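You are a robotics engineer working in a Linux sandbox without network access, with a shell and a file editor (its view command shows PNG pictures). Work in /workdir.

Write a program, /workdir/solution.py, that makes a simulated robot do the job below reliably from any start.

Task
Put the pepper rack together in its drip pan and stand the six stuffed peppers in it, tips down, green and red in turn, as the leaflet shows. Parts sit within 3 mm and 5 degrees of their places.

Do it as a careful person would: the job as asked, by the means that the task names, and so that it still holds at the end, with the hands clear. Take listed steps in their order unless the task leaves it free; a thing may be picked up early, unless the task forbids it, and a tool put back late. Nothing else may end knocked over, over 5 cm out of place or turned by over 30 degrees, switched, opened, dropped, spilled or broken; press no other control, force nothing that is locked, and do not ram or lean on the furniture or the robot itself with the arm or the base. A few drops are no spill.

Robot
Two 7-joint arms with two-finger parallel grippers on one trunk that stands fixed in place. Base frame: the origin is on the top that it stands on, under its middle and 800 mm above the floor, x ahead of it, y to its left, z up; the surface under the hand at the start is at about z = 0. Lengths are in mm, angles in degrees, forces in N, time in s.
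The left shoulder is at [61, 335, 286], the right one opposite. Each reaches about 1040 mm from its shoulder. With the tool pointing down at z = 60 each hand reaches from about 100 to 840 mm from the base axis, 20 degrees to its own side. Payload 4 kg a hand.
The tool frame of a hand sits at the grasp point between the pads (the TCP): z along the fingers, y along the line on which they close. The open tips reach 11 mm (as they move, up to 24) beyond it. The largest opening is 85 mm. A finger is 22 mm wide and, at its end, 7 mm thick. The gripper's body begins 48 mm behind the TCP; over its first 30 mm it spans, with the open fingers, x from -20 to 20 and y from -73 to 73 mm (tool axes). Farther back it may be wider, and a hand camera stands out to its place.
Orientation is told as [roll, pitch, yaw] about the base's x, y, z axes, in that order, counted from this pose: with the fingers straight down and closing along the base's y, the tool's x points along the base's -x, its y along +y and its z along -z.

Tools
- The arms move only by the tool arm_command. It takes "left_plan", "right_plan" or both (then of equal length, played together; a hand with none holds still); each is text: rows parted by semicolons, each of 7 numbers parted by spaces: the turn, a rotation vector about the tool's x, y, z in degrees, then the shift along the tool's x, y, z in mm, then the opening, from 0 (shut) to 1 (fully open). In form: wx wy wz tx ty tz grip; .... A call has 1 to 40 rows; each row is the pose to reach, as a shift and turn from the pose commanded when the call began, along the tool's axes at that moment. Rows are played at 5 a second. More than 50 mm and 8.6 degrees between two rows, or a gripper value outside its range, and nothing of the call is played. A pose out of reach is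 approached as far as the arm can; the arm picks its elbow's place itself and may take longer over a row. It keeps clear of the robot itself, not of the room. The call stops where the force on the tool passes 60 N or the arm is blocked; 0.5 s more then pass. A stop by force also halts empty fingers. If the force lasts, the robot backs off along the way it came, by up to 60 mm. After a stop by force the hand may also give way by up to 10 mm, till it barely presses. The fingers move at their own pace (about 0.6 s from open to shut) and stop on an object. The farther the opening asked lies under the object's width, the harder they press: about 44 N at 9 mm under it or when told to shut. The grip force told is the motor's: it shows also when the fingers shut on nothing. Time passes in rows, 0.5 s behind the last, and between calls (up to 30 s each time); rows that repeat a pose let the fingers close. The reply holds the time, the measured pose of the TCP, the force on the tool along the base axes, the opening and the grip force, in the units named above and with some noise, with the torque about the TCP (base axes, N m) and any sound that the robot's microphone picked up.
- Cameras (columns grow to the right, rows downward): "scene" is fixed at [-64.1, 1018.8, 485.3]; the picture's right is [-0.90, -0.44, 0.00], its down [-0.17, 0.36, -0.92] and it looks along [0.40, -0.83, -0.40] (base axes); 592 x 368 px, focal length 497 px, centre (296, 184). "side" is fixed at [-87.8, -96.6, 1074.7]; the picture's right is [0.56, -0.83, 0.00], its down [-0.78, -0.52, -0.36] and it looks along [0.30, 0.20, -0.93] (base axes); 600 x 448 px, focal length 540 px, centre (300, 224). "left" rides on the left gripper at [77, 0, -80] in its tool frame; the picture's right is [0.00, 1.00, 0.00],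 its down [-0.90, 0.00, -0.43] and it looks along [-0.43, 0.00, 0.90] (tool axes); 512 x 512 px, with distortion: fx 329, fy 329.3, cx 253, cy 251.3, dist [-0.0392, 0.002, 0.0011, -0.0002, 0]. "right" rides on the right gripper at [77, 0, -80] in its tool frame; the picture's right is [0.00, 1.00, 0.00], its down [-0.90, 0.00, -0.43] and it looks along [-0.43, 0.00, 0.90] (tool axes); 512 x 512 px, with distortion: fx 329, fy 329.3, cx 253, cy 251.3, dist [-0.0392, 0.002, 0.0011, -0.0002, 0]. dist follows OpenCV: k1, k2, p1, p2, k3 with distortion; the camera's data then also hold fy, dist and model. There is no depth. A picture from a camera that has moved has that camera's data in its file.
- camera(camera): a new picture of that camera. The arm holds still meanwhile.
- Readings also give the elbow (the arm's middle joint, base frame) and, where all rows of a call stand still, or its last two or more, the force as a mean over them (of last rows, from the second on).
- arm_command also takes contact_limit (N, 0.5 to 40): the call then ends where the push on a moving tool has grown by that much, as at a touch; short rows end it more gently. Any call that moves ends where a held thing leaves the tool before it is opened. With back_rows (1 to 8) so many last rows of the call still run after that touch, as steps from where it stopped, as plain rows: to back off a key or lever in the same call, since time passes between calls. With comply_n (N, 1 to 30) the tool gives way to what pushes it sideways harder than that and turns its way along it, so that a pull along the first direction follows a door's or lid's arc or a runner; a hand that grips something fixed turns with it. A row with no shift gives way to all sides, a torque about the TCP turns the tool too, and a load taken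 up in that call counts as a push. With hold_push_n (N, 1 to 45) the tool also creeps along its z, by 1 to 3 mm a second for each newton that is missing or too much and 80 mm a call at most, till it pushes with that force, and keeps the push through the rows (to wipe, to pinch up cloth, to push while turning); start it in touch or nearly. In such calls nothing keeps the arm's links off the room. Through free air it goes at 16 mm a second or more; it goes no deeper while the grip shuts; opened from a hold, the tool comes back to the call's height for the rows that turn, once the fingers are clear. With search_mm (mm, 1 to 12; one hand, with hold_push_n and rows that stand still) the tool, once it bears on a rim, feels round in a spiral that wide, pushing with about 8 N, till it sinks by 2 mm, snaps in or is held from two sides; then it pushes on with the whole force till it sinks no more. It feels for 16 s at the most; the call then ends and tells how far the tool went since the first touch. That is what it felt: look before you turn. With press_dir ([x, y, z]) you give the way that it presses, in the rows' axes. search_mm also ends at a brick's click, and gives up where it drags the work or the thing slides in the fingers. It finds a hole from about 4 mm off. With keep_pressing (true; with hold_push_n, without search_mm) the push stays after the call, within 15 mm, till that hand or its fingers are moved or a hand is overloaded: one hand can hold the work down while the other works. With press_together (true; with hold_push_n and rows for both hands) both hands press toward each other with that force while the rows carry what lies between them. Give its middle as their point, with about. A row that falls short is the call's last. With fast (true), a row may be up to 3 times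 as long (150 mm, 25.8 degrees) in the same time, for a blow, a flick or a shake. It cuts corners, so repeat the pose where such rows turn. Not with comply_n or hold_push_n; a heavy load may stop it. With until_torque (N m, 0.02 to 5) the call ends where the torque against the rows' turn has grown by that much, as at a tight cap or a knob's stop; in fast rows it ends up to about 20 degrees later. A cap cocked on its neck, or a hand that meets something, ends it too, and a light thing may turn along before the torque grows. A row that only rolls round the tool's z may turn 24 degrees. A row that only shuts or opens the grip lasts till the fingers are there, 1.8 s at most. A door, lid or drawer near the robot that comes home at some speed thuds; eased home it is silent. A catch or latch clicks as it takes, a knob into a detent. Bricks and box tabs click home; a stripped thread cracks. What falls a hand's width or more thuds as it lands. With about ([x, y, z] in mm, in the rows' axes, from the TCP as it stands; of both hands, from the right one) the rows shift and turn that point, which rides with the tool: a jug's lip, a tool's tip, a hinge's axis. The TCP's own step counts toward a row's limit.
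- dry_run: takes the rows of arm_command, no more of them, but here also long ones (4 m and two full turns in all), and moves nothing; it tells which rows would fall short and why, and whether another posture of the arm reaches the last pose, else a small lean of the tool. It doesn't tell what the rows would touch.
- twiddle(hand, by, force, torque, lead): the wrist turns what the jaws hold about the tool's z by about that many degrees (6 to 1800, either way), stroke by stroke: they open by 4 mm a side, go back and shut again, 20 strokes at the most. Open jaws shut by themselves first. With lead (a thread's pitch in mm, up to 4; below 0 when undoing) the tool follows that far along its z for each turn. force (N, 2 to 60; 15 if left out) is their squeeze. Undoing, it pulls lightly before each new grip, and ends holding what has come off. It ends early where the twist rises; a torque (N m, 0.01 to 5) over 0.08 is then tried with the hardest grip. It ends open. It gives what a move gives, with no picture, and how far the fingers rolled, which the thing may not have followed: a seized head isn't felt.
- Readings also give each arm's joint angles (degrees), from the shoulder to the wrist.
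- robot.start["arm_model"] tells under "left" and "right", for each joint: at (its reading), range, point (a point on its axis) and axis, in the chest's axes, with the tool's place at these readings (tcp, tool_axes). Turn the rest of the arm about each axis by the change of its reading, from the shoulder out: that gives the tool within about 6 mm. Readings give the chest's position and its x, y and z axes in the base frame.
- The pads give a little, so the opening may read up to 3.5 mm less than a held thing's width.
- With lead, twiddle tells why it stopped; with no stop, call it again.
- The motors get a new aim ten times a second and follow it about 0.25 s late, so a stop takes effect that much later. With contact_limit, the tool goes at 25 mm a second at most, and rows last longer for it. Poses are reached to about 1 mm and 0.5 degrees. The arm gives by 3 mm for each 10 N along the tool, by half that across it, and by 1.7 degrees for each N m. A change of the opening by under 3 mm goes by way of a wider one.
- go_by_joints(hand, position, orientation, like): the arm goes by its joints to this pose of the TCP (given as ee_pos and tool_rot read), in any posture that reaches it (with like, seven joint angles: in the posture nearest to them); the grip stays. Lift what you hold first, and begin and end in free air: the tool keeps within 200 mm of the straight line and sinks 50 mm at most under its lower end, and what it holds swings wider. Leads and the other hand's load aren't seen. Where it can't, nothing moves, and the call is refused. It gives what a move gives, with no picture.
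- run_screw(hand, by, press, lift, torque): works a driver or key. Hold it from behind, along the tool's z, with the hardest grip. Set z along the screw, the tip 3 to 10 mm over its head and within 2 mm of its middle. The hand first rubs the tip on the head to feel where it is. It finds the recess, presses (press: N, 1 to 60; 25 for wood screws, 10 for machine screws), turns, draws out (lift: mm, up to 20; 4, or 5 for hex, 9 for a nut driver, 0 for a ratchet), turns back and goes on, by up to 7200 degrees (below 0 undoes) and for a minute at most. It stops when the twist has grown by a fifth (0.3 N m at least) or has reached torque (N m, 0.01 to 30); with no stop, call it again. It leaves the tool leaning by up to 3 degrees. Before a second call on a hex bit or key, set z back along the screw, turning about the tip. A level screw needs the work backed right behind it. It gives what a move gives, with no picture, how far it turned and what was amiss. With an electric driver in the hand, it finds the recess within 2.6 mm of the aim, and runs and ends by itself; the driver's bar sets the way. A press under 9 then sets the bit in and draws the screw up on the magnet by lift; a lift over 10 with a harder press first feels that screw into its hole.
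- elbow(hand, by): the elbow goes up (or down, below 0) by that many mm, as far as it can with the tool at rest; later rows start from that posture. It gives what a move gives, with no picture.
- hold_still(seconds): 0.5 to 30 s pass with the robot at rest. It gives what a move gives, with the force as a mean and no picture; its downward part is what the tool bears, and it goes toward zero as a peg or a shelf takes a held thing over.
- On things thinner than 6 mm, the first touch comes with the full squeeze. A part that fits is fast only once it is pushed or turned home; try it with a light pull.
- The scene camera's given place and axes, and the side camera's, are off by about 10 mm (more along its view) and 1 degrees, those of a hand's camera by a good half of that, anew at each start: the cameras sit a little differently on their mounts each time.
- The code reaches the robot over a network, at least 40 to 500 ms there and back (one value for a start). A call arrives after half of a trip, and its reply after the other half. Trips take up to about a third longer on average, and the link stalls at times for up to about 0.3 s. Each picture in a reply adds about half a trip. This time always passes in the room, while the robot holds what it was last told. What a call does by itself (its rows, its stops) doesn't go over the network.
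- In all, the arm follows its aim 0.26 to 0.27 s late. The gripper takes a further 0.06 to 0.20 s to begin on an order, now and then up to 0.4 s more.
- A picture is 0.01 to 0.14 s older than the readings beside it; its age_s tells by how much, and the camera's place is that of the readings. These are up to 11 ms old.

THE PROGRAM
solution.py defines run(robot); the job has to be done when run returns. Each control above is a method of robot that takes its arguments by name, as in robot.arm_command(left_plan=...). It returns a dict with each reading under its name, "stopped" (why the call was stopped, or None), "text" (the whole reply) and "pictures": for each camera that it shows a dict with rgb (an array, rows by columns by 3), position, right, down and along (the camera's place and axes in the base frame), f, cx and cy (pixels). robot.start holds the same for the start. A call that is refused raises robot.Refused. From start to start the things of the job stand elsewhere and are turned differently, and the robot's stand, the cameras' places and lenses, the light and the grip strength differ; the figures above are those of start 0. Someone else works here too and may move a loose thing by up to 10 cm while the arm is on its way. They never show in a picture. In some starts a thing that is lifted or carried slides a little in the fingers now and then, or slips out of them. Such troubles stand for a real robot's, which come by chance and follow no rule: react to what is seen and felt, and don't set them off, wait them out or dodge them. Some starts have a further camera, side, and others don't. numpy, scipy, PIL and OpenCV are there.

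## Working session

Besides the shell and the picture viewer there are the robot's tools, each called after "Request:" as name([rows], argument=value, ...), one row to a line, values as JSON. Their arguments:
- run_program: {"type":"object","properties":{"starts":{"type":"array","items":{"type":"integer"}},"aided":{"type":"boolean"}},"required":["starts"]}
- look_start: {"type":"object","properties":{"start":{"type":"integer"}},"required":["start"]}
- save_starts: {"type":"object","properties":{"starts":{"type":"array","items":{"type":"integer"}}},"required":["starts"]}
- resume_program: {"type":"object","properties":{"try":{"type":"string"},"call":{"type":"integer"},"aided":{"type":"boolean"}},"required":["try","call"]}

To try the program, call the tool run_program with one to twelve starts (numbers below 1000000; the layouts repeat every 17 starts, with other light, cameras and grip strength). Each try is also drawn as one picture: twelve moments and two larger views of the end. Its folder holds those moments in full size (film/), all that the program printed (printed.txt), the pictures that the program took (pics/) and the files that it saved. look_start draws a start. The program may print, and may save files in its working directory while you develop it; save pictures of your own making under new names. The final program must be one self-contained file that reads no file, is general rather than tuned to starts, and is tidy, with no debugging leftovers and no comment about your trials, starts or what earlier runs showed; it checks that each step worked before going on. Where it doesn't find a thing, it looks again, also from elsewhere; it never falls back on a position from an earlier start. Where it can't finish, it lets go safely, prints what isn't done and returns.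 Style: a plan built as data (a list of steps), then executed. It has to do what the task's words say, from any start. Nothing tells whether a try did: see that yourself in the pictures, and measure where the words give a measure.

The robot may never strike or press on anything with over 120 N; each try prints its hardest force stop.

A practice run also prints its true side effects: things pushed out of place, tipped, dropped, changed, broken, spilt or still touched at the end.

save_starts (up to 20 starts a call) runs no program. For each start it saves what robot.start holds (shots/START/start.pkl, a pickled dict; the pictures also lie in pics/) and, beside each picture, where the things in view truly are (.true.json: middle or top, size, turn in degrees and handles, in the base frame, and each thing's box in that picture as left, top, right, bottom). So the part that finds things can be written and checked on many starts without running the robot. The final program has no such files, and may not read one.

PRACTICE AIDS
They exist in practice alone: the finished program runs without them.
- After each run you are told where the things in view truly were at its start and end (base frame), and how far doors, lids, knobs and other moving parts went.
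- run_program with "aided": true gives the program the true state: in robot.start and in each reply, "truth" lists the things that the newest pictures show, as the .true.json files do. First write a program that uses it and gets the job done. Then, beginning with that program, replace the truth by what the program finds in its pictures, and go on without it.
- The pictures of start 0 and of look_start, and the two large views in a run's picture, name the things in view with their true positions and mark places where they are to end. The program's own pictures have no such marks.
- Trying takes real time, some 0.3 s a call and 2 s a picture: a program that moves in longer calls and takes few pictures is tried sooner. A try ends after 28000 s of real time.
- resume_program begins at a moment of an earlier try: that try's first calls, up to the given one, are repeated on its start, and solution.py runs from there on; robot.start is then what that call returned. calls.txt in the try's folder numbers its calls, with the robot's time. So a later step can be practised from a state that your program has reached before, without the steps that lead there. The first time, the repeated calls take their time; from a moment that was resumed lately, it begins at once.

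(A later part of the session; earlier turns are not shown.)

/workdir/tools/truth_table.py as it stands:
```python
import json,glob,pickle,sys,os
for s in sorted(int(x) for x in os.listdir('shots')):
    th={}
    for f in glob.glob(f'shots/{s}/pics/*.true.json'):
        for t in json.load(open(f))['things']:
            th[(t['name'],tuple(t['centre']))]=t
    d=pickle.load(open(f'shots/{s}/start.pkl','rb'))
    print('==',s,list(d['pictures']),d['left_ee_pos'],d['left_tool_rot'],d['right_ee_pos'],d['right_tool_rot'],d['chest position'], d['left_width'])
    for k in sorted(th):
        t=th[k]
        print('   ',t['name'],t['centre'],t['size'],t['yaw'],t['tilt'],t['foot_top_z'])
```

View /workdir/view/a.png

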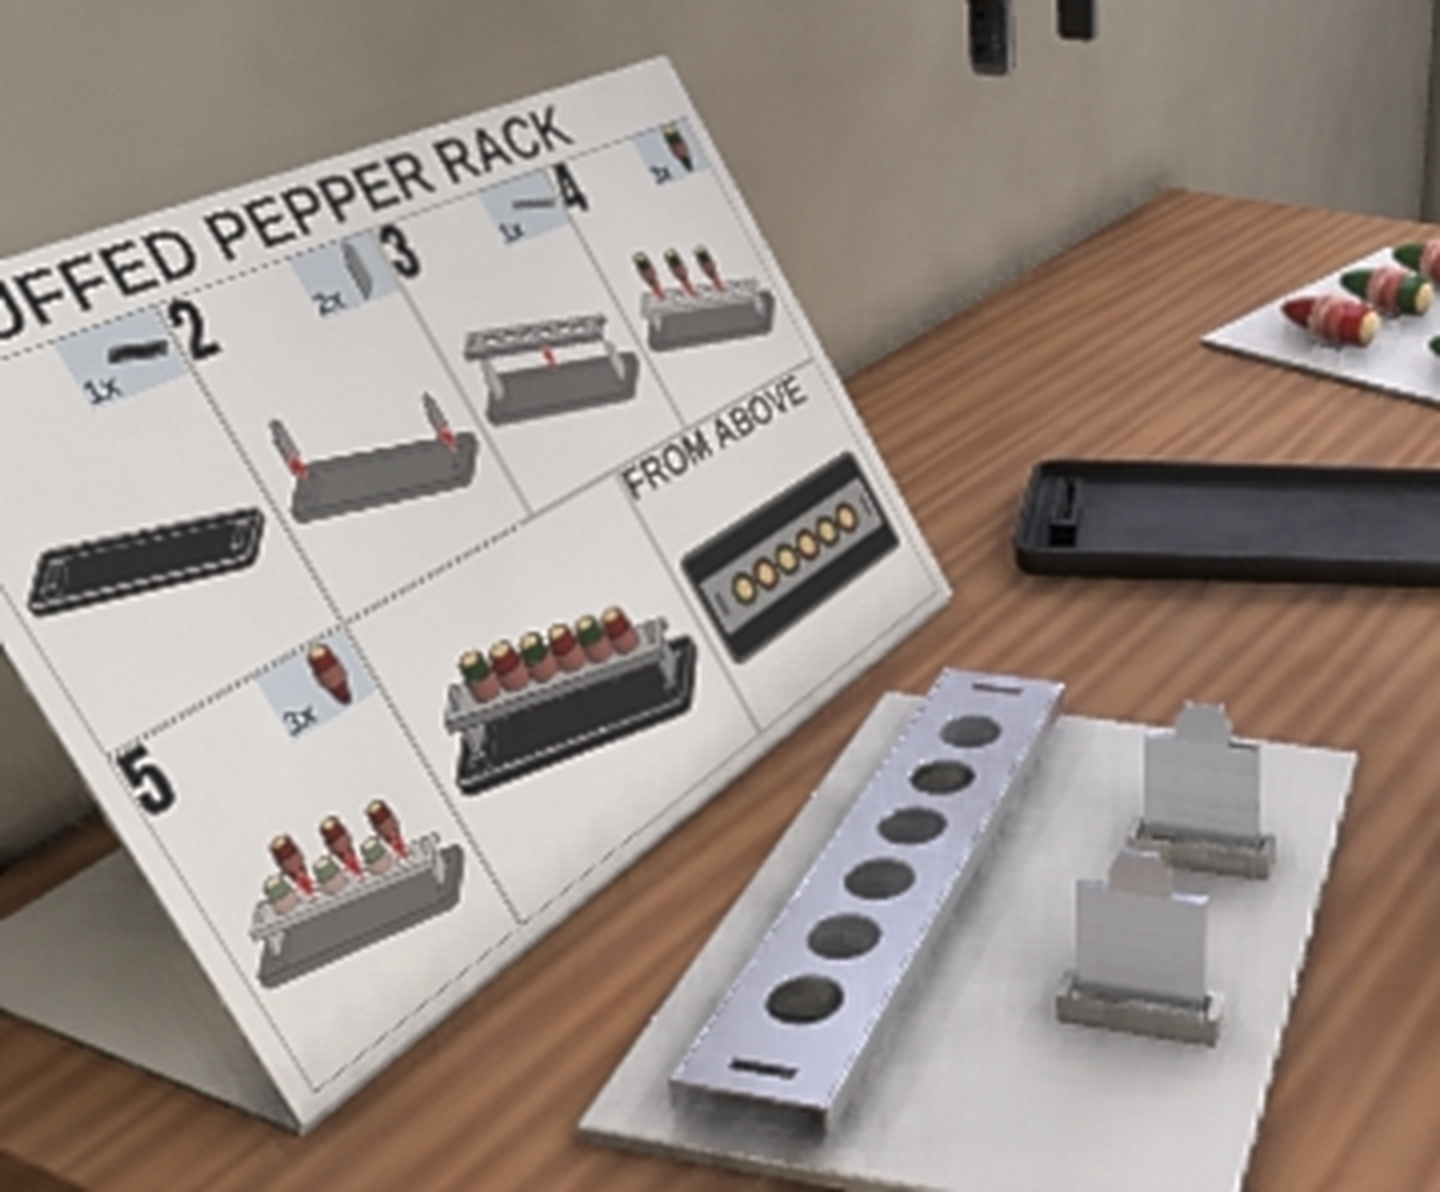

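```bash
cd /workdir && python3 tools/truth_table.py | grep -v 'stuffed' | cut -c1-150 | tail -85; python3 - <<'EOF'
from PIL import Image, ImageDraw
for cam,name in (('side','side'),('scene','scene')):
  for part,rng in enumerate((range(0,9),range(9,17))):
    W,H=640,480
    M=Image.new('RGB',(W*3,H*3))
    for i,s in enumerate(rng):
        try: im=Image.open(f'/workdir/shots/{s}/pics/000_{cam}.png')
        except: continue
        ImageDraw.Draw(im).text((5,5),f'{s} {im.size}',fill=(255,255,0))
        M.paste(im,((i%3)*W,(i//3)*H))
    M.save(f'/workdir/view/{name}{part}.png')
EOF
```

```text
== 6 ['scene', 'right', 'left', 'side'] [415.7, 196.9, 280.5] [0.0, 0.0, 0.0] [479.2, -256.6, 304.3] [0.0, -0.1, -0.1] [0.0, -0.1, 285.9] 85.4
    drip pan [247.0, 102.0, 10.0] [300.0, 120.0, 19.0] -138.0 0 [0.0, 19.0]
    holed rack plate [347.0, 477.0, 22.0] [276.0, 56.0, 12.0] -88.0 0 [16.0, 28.0]
    leaflet [544.0, 465.0, 133.0] [420.0, 193.0, 265.0] -89.0 0 [0.0, 265.0]
    pepper board [332.0, -231.0, 6.0] [250.0, 250.0, 11.0] -100.0 0 [0.0, 11.0]
    rack board [298.0, 475.0, 13.0] [290.0, 220.0, 26.0] -88.0 0 [0.0, 26.0]
    rack leg [236.0, 523.0, 44.0] [4.0, 46.0, 72.0] -88.0 0 [8.0, 80.0]
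    rack leg [239.0, 423.0, 44.0] [4.0, 46.0, 72.0] -88.0 0 [8.0, 80.0]
== 7 ['scene', 'right', 'left', 'side'] [441.1, 130.3, 309.9] [0.0, 0.0, 0.0] [465.8, -280.6, 295.8] [0.0, 0.0, -0.1] [0.2, -0.1, 285.9] 85.2
    drip pan [371.0, 71.0, 10.0] [300.0, 120.0, 19.0] -5.0 0 [0.0, 19.0]
    holed rack plate [214.0, 202.0, 6.0] [276.0, 56.0, 12.0] 175.0 0 [0.0, 12.0]
    leaflet [553.0, 436.0, 133.0] [420.0, 193.0, 265.0] -90.0 0 [0.0, 265.0]
    pepper board [311.0, -265.0, 6.0] [250.0, 250.0, 11.0] -73.0 0 [0.0, 11.0]
    rack board [298.0, 409.0, 13.0] [290.0, 220.0, 26.0] -85.0 0 [0.0, 26.0]
    rack leg [233.0, 453.0, 44.0] [4.0, 46.0, 72.0] -85.0 0 [8.0, 80.0]
    rack leg [243.0, 354.0, 44.0] [4.0, 46.0, 72.0] -85.0 0 [8.0, 80.0]
== 8 ['scene', 'right', 'left', 'side'] [374.9, 30.6, 272.0] [0.0, 0.0, 0.0] [453.8, -299.3, 257.8] [0.0, -0.1, -0.1] [0.2, 0.1, 286.0] 85.3
    drip pan [505.0, 51.0, 10.0] [300.0, 120.0, 19.0] 158.0 0 [0.0, 19.0]
    holed rack plate [434.0, 360.0, 22.0] [276.0, 56.0, 12.0] -94.0 0 [16.0, 28.0]
    pepper board [342.0, -332.0, 6.0] [250.0, 250.0, 11.0] -88.0 0 [0.0, 11.0]
    rack board [384.0, 364.0, 13.0] [290.0, 220.0, 26.0] -94.0 0 [0.0, 26.0]
    rack leg [321.0, 318.0, 44.0] [4.0, 46.0, 72.0] -94.0 0 [8.0, 80.0]
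    rack leg [328.0, 418.0, 44.0] [4.0, 46.0, 72.0] -94.0 0 [8.0, 80.0]
== 9 ['scene', 'right', 'left', 'side'] [445.0, 116.1, 242.5] [0.0, 0.0, 0.0] [476.5, -261.8, 306.7] [0.0, -0.1, -0.1] [0.0, 0.0, 285.9] 85.1
    drip pan [396.0, 36.0, 10.0] [300.0, 120.0, 19.0] 147.0 0 [0.0, 19.0]
    holed rack plate [349.0, 442.0, 22.0] [276.0, 56.0, 12.0] -77.0 0 [16.0, 28.0]
    leaflet [570.0, 417.0, 133.0] [420.0, 193.0, 265.0] -87.0 0 [0.0, 265.0]
    pepper board [390.0, -284.0, 6.0] [250.0, 250.0, 11.0] -86.0 0 [0.0, 11.0]
    rack board [300.0, 430.0, 13.0] [290.0, 220.0, 26.0] -77.0 0 [0.0, 26.0]
    rack leg [231.0, 466.0, 44.0] [4.0, 46.0, 72.0] -77.0 0 [8.0, 80.0]
    rack leg [253.0, 368.0, 44.0] [4.0, 46.0, 72.0] -77.0 0 [8.0, 80.0]
== 10 ['scene', 'right', 'left', 'side'] [541.2, -47.3, 294.2] [0.0, 0.0, 0.0] [493.8, -562.0, 251.0] [0.0, 0.0, 0.0] [0.1, -0.2, 285.9] 84.8
    drip pan [483.0, -93.0, 10.0] [300.0, 120.0, 19.0] 59.0 0 [0.0, 19.0]
    holed rack plate [306.0, 56.0, 6.0] [276.0, 56.0, 12.0] -7.0 0 [0.0, 12.0]
    leaflet [642.0, 290.0, 133.0] [420.0, 193.0, 265.0] -90.0 0 [0.0, 265.0]
    pepper board [465.0, -404.0, 6.0] [250.0, 250.0, 11.0] -87.0 0 [0.0, 11.0]
    rack board [400.0, 245.0, 13.0] [290.0, 220.0, 26.0] -90.0 0 [0.0, 26.0]
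    rack leg [340.0, 195.0, 44.0] [4.0, 46.0, 72.0] -90.0 0 [8.0, 80.0]
    rack leg [340.0, 295.0, 44.0] [4.0, 46.0, 72.0] -90.0 0 [8.0, 80.0]
== 11 ['scene', 'right', 'left', 'side'] [423.8, 178.4, 328.6] [0.0, 0.0, 0.0] [476.6, -261.2, 312.7] [0.0, -0.1, -0.1] [-0.0, 0.1, 285.9] 85.1
    drip pan [385.0, 100.0, 10.0] [300.0, 120.0, 19.0] -29.0 0 [0.0, 19.0]
    holed rack plate [465.0, 455.0, 22.0] [276.0, 56.0, 12.0] -89.0 0 [16.0, 28.0]
    leaflet [642.0, 490.0, 133.0] [420.0, 193.0, 265.0] -90.0 0 [0.0, 265.0]
    pepper board [386.0, -220.0, 6.0] [250.0, 250.0, 11.0] -80.0 0 [0.0, 11.0]
    rack board [415.0, 454.0, 13.0] [290.0, 220.0, 26.0] -89.0 0 [0.0, 26.0]
    rack leg [354.0, 503.0, 44.0] [4.0, 46.0, 72.0] -89.0 0 [8.0, 80.0]
    rack leg [356.0, 403.0, 44.0] [4.0, 46.0, 72.0] -89.0 0 [8.0, 80.0]
== 12 ['scene', 'right', 'left', 'side'] [436.0, 146.0, 255.2] [0.0, 0.0, 0.0] [421.1, -184.7, 341.1] [0.0, 0.0, 0.0] [0.1, 0.2, 285.7] 85.1
    drip pan [450.0, 101.0, 10.0] [300.0, 120.0, 19.0] 11.0 0 [0.0, 19.0]
    holed rack plate [368.0, 229.0, 6.0] [276.0, 56.0, 12.0] -6.0 0 [0.0, 12.0]
    leaflet [628.0, 463.0, 133.0] [420.0, 193.0, 265.0] -90.0 0 [0.0, 265.0]
    pepper board [351.0, -235.0, 6.0] [250.0, 250.0, 11.0] -92.0 0 [0.0, 11.0]
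    rack board [351.0, 457.0, 13.0] [290.0, 220.0, 26.0] -102.0 0 [0.0, 26.0]
    rack leg [282.0, 421.0, 44.0] [4.0, 46.0, 72.0] -102.0 0 [8.0, 80.0]
    rack leg [303.0, 519.0, 44.0] [4.0, 46.0, 72.0] -102.0 0 [8.0, 80.0]
== 13 ['scene', 'right', 'left', 'side'] [518.4, 162.7, 250.7] [0.0, 0.0, 0.0] [432.1, -157.4, 318.1] [0.0, 0.0, 0.0] [0.0, -0.1, 285.6] 85.3
    drip pan [502.0, 106.0, 10.0] [300.0, 120.0, 19.0] 41.0 0 [0.0, 19.0]
    holed rack plate [309.0, 470.0, 14.0] [276.0, 56.0, 12.0] 171.0 0 [8.0, 20.0]
    leaflet [642.0, 490.0, 133.0] [420.0, 193.0, 265.0] -90.0 0 [0.0, 265.0]
    pepper board [417.0, -237.0, 6.0] [250.0, 250.0, 11.0] -99.0 0 [0.0, 11.0]
    rack board [394.0, 456.0, 13.0] [290.0, 220.0, 26.0] -98.0 0 [0.0, 26.0]
    rack leg [327.0, 415.0, 44.0] [4.0, 46.0, 72.0] -98.0 0 [8.0, 80.0]
    rack leg [341.0, 514.0, 44.0] [4.0, 46.0, 72.0] -98.0 0 [8.0, 80.0]
== 14 ['scene', 'right', 'left', 'side'] [543.2, 12.2, 302.4] [0.0, 0.0, 0.0] [405.8, -426.4, 312.0] [0.0, 0.0, 0.0] [0.0, -0.1, 285.9] 85.1
    drip pan [233.0, 29.0, 10.0] [300.0, 120.0, 19.0] -90.0 0 [0.0, 19.0]
    holed rack plate [366.0, 180.0, 15.0] [276.0, 56.0, 12.0] 98.0 4 [0.0, 30.0]
    leaflet [534.0, 388.0, 133.0] [420.0, 193.0, 265.0] -88.0 0 [0.0, 265.0]
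    pepper board [283.0, -332.0, 6.0] [250.0, 250.0, 11.0] -87.0 0 [0.0, 11.0]
    rack leg [227.0, 402.0, 44.0] [4.0, 46.0, 72.0] -85.0 0 [8.0, 80.0]
    rack leg [236.0, 302.0, 44.0] [4.0, 46.0, 72.0] -85.0 0 [8.0, 80.0]
== 15 ['scene', 'right', 'left', 'side'] [543.4, 1.6, 325.4] [0.0, 0.0, 0.0] [499.7, -539.9, 293.3] [0.0, 0.0, 0.0] [-0.1, -0.1, 285.9] 85.3
    drip pan [328.0, -40.0, 10.0] [300.0, 120.0, 19.0] 94.0 0 [0.0, 19.0]
    holed rack plate [400.0, 298.0, 22.0] [276.0, 56.0, 12.0] -90.0 0 [16.0, 28.0]
    leaflet [590.0, 298.0, 133.0] [420.0, 193.0, 265.0] -93.0 0 [0.0, 265.0]
    pepper board [300.0, -376.0, 6.0] [250.0, 250.0, 11.0] -89.0 0 [0.0, 11.0]
    rack leg [290.0, 347.0, 44.0] [4.0, 46.0, 72.0] -90.0 0 [8.0, 80.0]
    rack leg [291.0, 247.0, 44.0] [4.0, 46.0, 72.0] -90.0 0 [8.0, 80.0]
== 16 ['scene', 'right', 'left', 'side'] [441.6, 128.6, 318.3] [0.0, 0.0, 0.0] [430.0, -162.6, 338.0] [0.0, 0.0, 0.0] [0.0, 0.0, 285.9] 85.2
    drip pan [414.0, 76.0, 10.0] [300.0, 120.0, 19.0] 169.0 0 [0.0, 19.0]
    holed rack plate [423.0, 431.0, 22.0] [276.0, 56.0, 12.0] -99.0 0 [16.0, 28.0]
    leaflet [626.0, 465.0, 133.0] [420.0, 193.0, 265.0] -90.0 0 [0.0, 265.0]
    pepper board [356.0, -230.0, 6.0] [250.0, 250.0, 11.0] -78.0 0 [0.0, 11.0]
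    rack board [373.0, 439.0, 13.0] [290.0, 220.0, 26.0] -99.0 0 [0.0, 26.0]
    rack leg [306.0, 399.0, 44.0] [4.0, 46.0, 72.0] -99.0 0 [8.0, 80.0]
    rack leg [322.0, 498.0, 44.0] [4.0, 46.0, 72.0] -99.0 0 [8.0, 80.0]
```

View /workdir/view/side0.png

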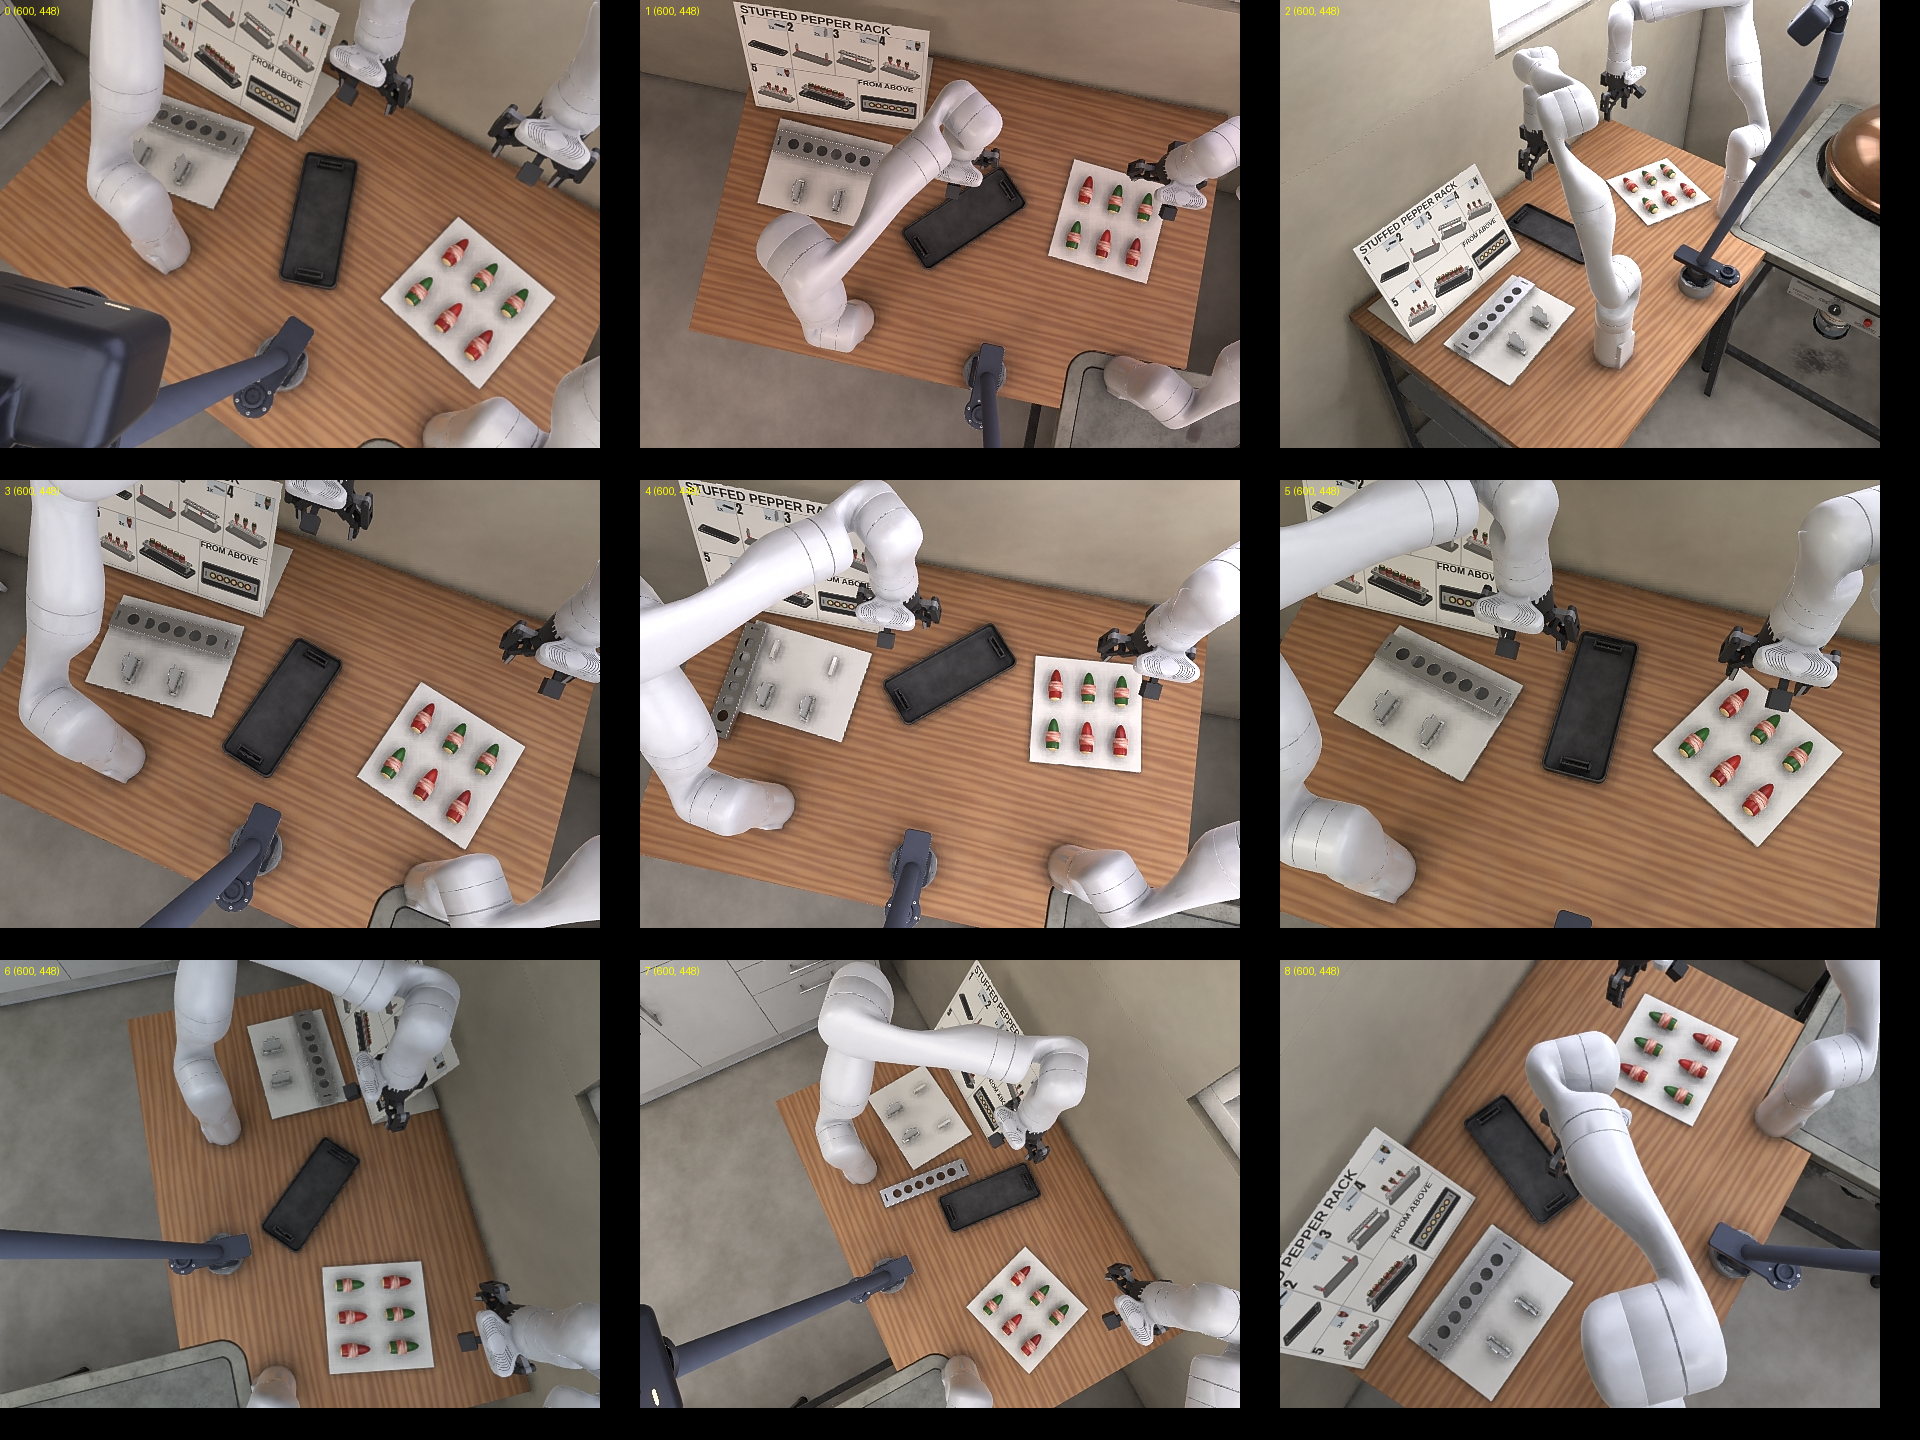

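View /workdir/view/scene0.png

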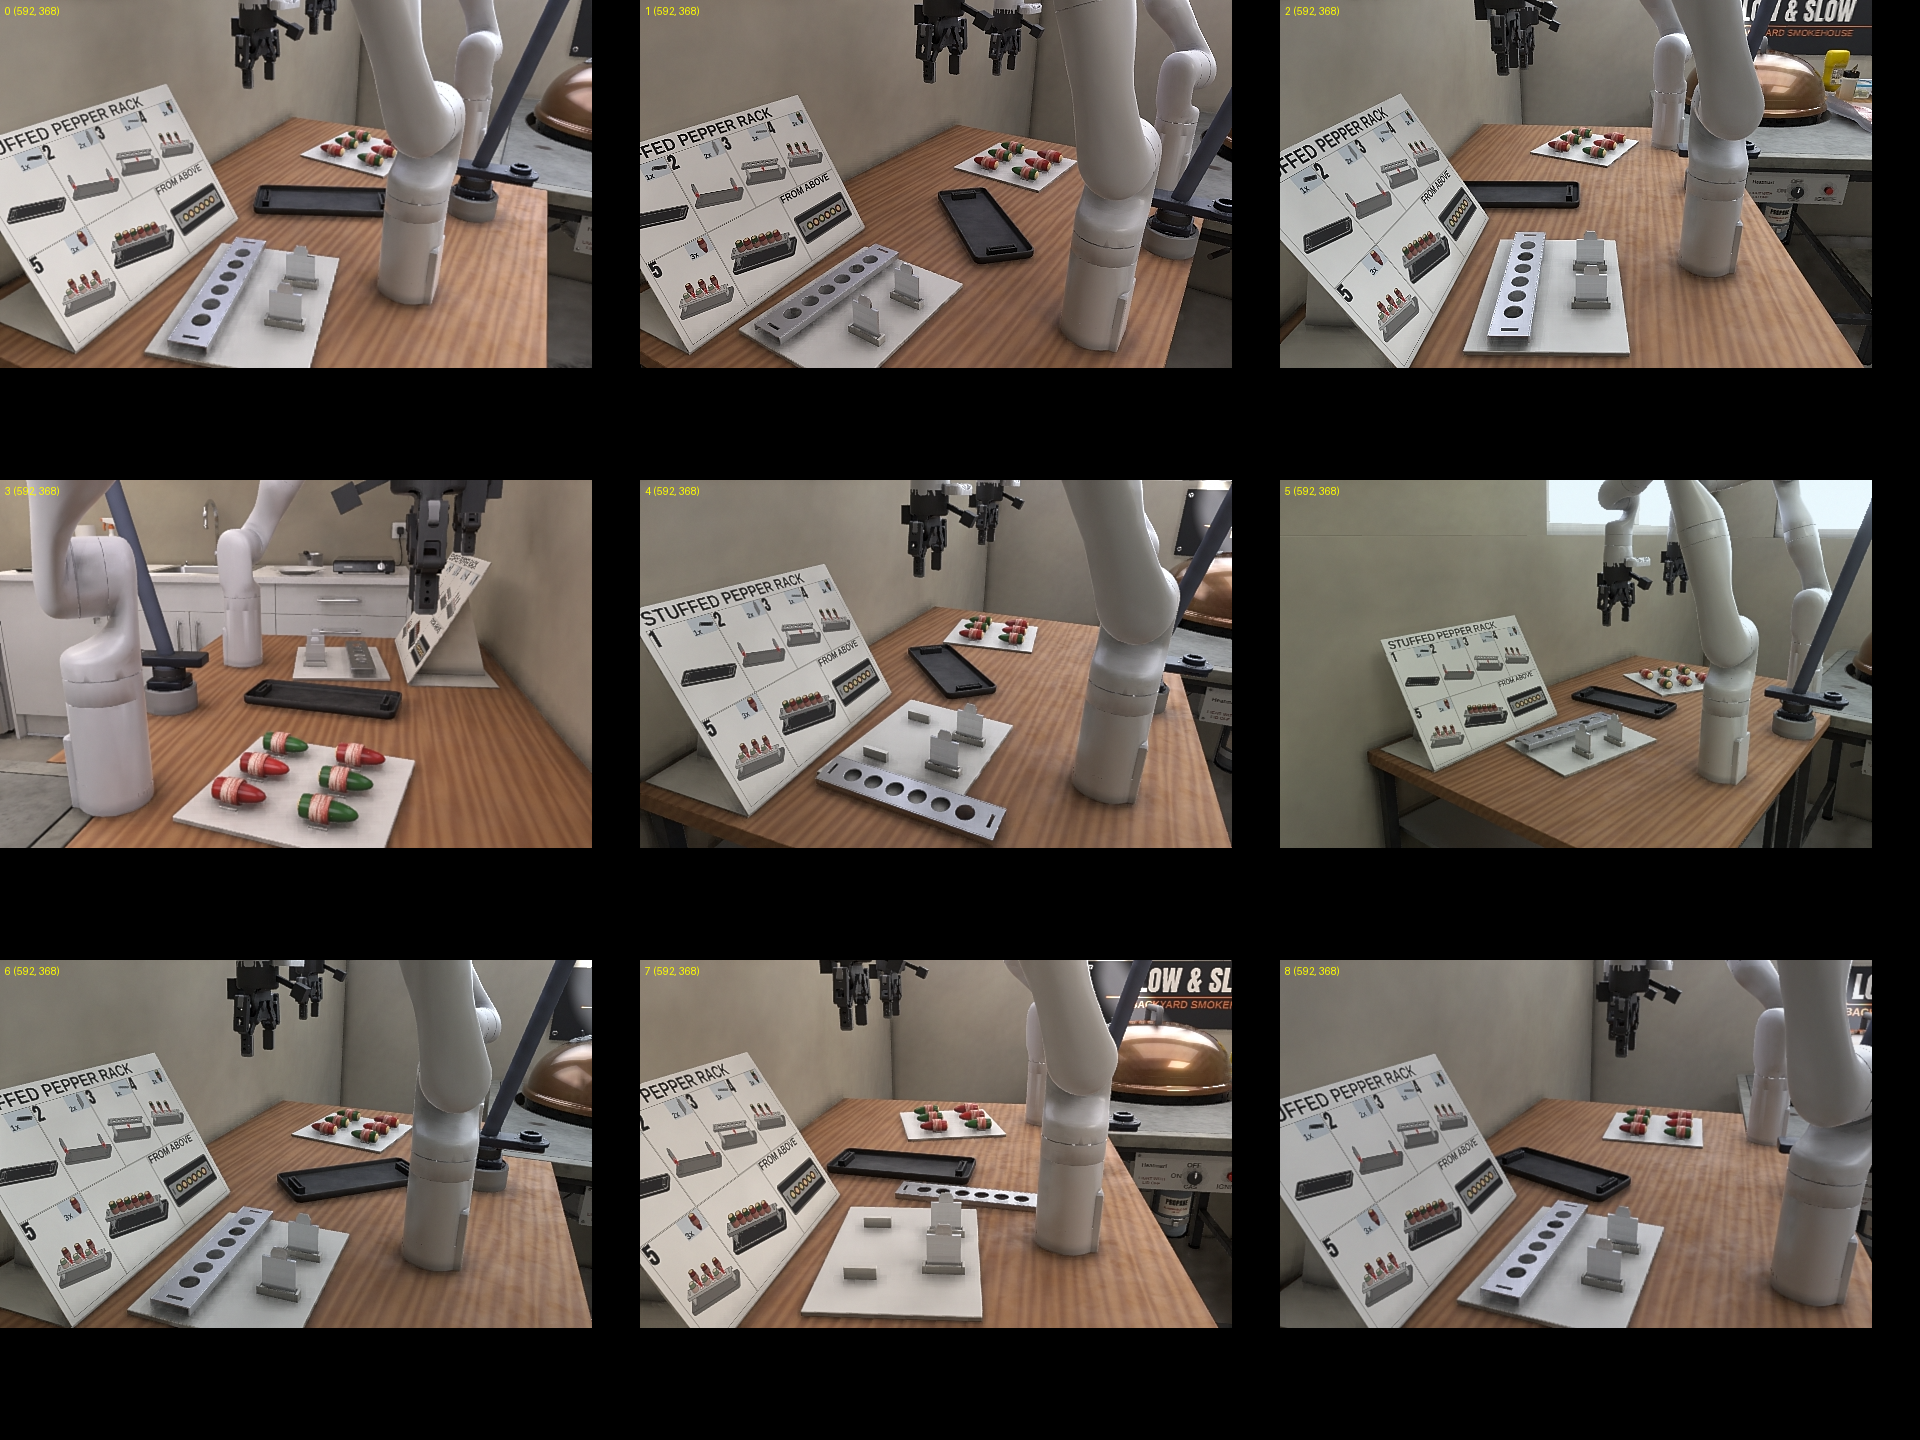

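View /workdir/view/side1.png

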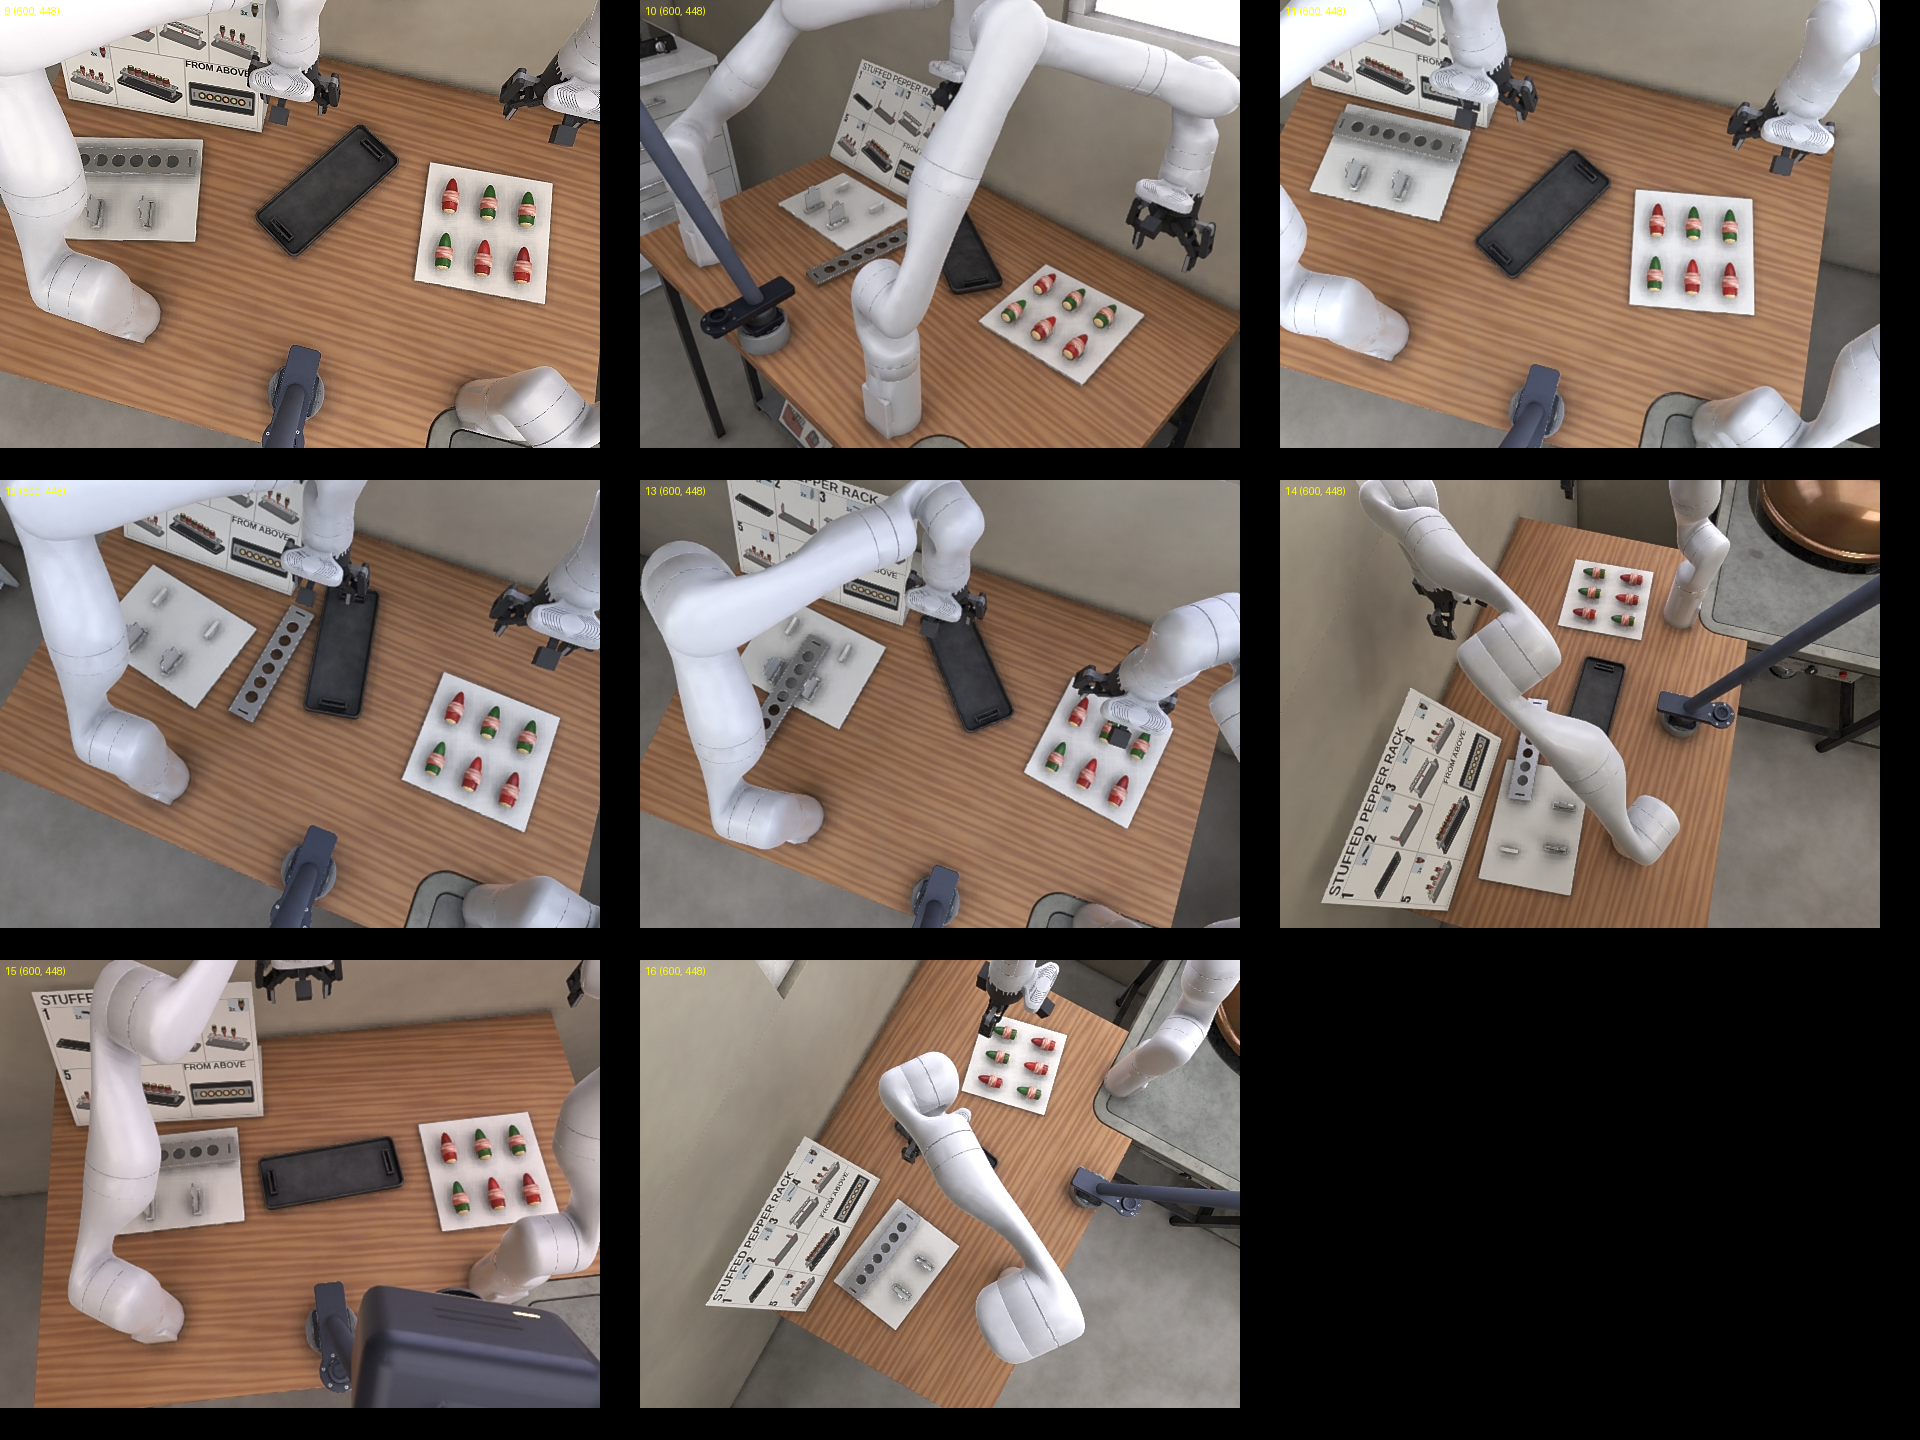

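View /workdir/view/scene1.png

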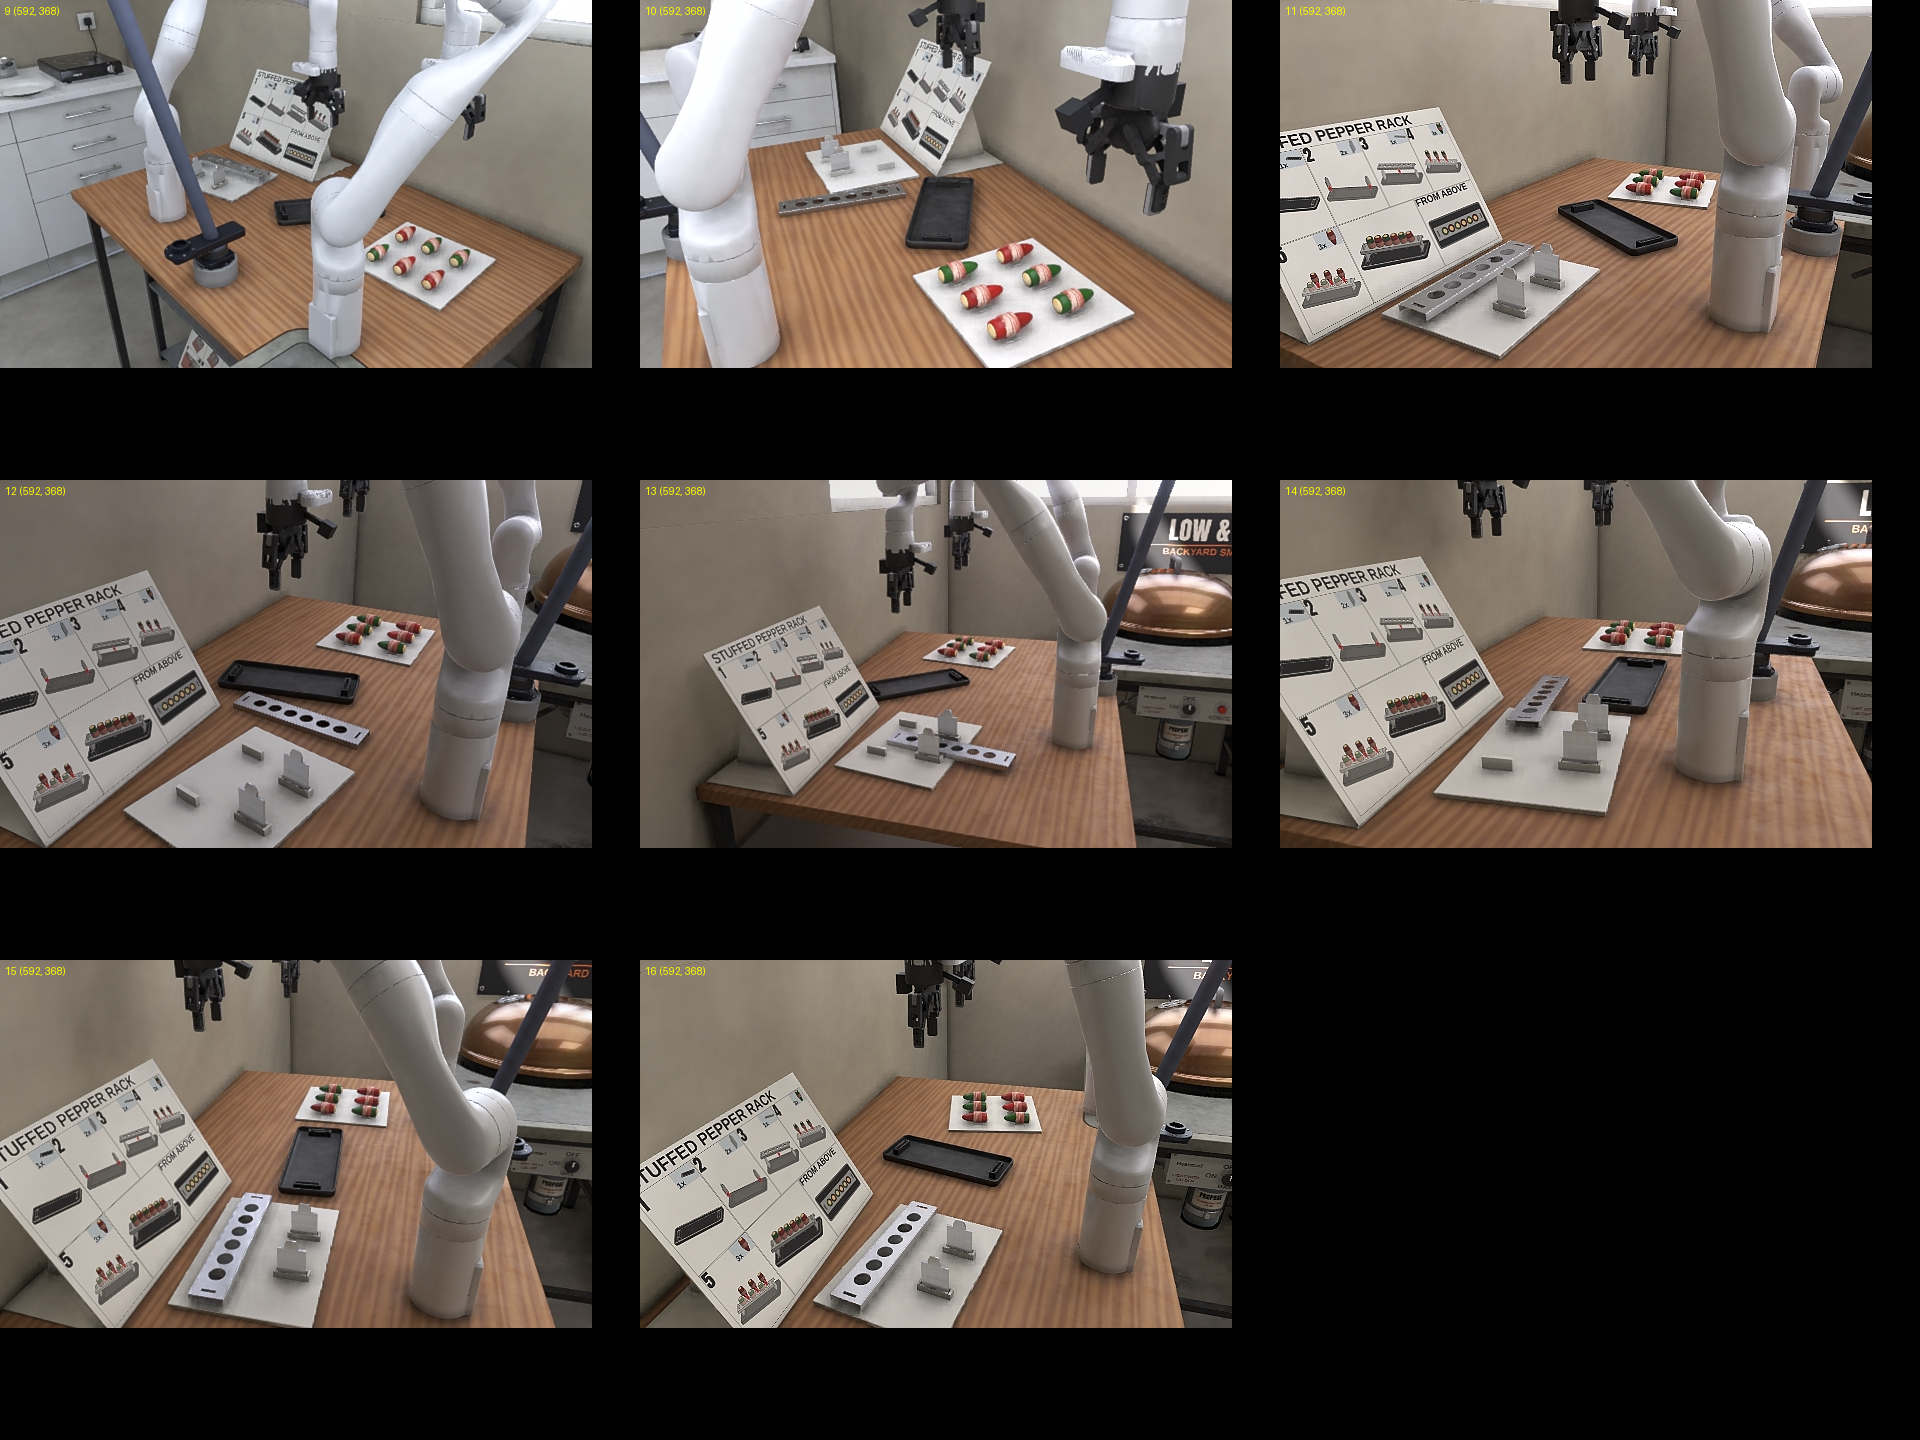

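```bash
cd /workdir && cat > tools/explore_lib.py <<'EOF'
import numpy as np, pickle, time
from scipy.spatial.transform import Rotation as Rot
R0=np.diag([-1.,1,-1])
def rot(rpy): return Rot.from_euler('xyz',rpy,degrees=True).as_matrix()@R0
def rpy(R): return Rot.from_matrix(R@R0).as_euler('xyz',degrees=True)
LOG=[]
class Arm:
    def __init__(s,robot,name):
        s.robot=robot; s.name=name; s.take(robot.start); s.grip=1.0
    def take(s,r):
        s.r=r; s.p=np.array(r[s.name+'_ee_pos'],float); s.R=rot(r[s.name+'_tool_rot'])
    def move(s,p,R=None,grip=None,step=45,turn=8,hold=0,**kw):
        R=s.R if R is None else R
        if grip is not None: s.grip=grip
        d=s.R.T@(np.array(p,float)-s.p); w=Rot.from_matrix(s.R.T@R).as_rotvec(degrees=True)
        n=int(max(1,np.ceil(np.linalg.norm(d)/step),np.ceil(np.linalg.norm(w)/turn)))
        rows=[list(w*k/n)+list(d*k/n)+[s.grip] for k in list(range(1,n+1))+[n]*hold]
        t=time.time()
        r=s.robot.arm_command(**{s.name+'_plan':';'.join(' '.join('%.3f'%v for v in row) for row in rows)},**kw)
        s.take(r); LOG.append(('move',s.name,r))
        print('move',s.name,np.round(p,1),np.round(rpy(R),1),'->',r[s.name+'_ee_pos'],r[s.name+'_tool_rot'],r['stopped'],'F',r[s.name+'_ft_force'],'w',r[s.name+'_width'],r[s.name+'_finger_force'],r[s.name+'_joint angles'],list(r['pictures']),'t',r['time_s'],round(time.time()-t,2))
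        return r
    def pic(s,cam=None):
        t=time.time()
        r=s.robot.camera(camera=cam or s.name); LOG.append(('pic',cam or s.name,r))
        print('pic',list(r['pictures']),list(r),round(time.time()-t,2))
        return r
def save():
    pickle.dump(LOG,open('log.pkl','wb'))
EOF
cat tools/explore_lib.py > solution.py; cat >> solution.py <<'EOF'
def run(robot):
    L=Arm(robot,'left'); Rr=Arm(robot,'right')
    print(robot.start['truth'])
    r=L.move([380,100,250]); print(r['text']); print({k:v for k,v in r.items() if k not in('pictures','text')})
    r=L.pic(); print(r['text'])
    # over the pan, camera looking straight down
    def look(A,pt,dist,yaw,tilt=0):
        R=rot([0,25.4+tilt,yaw]); along=R@np.array([-.43,0,.903])
        c=np.array(pt)-dist*along
        A.move(c-R@np.array([77,0,-80]),R); A.pic()
    look(L,[294,104,0],300,0)
    look(L,[405,151,0],170,23)
    look(L,[183,57,0],170,23,-25)
    L.move([300,200,300],rot([0,0,0]))
    look(L,[280,470,0],330,0,-10)
    look(L,[203,458,40],200,-78,-25)
    L.move([260,400,300],rot([0,0,0]))
    look(Rr,[316,-237,20],280,0)
    look(Rr,[369,-244,20],150,-11)
    save()
EOF
```

```text
(no output)
```

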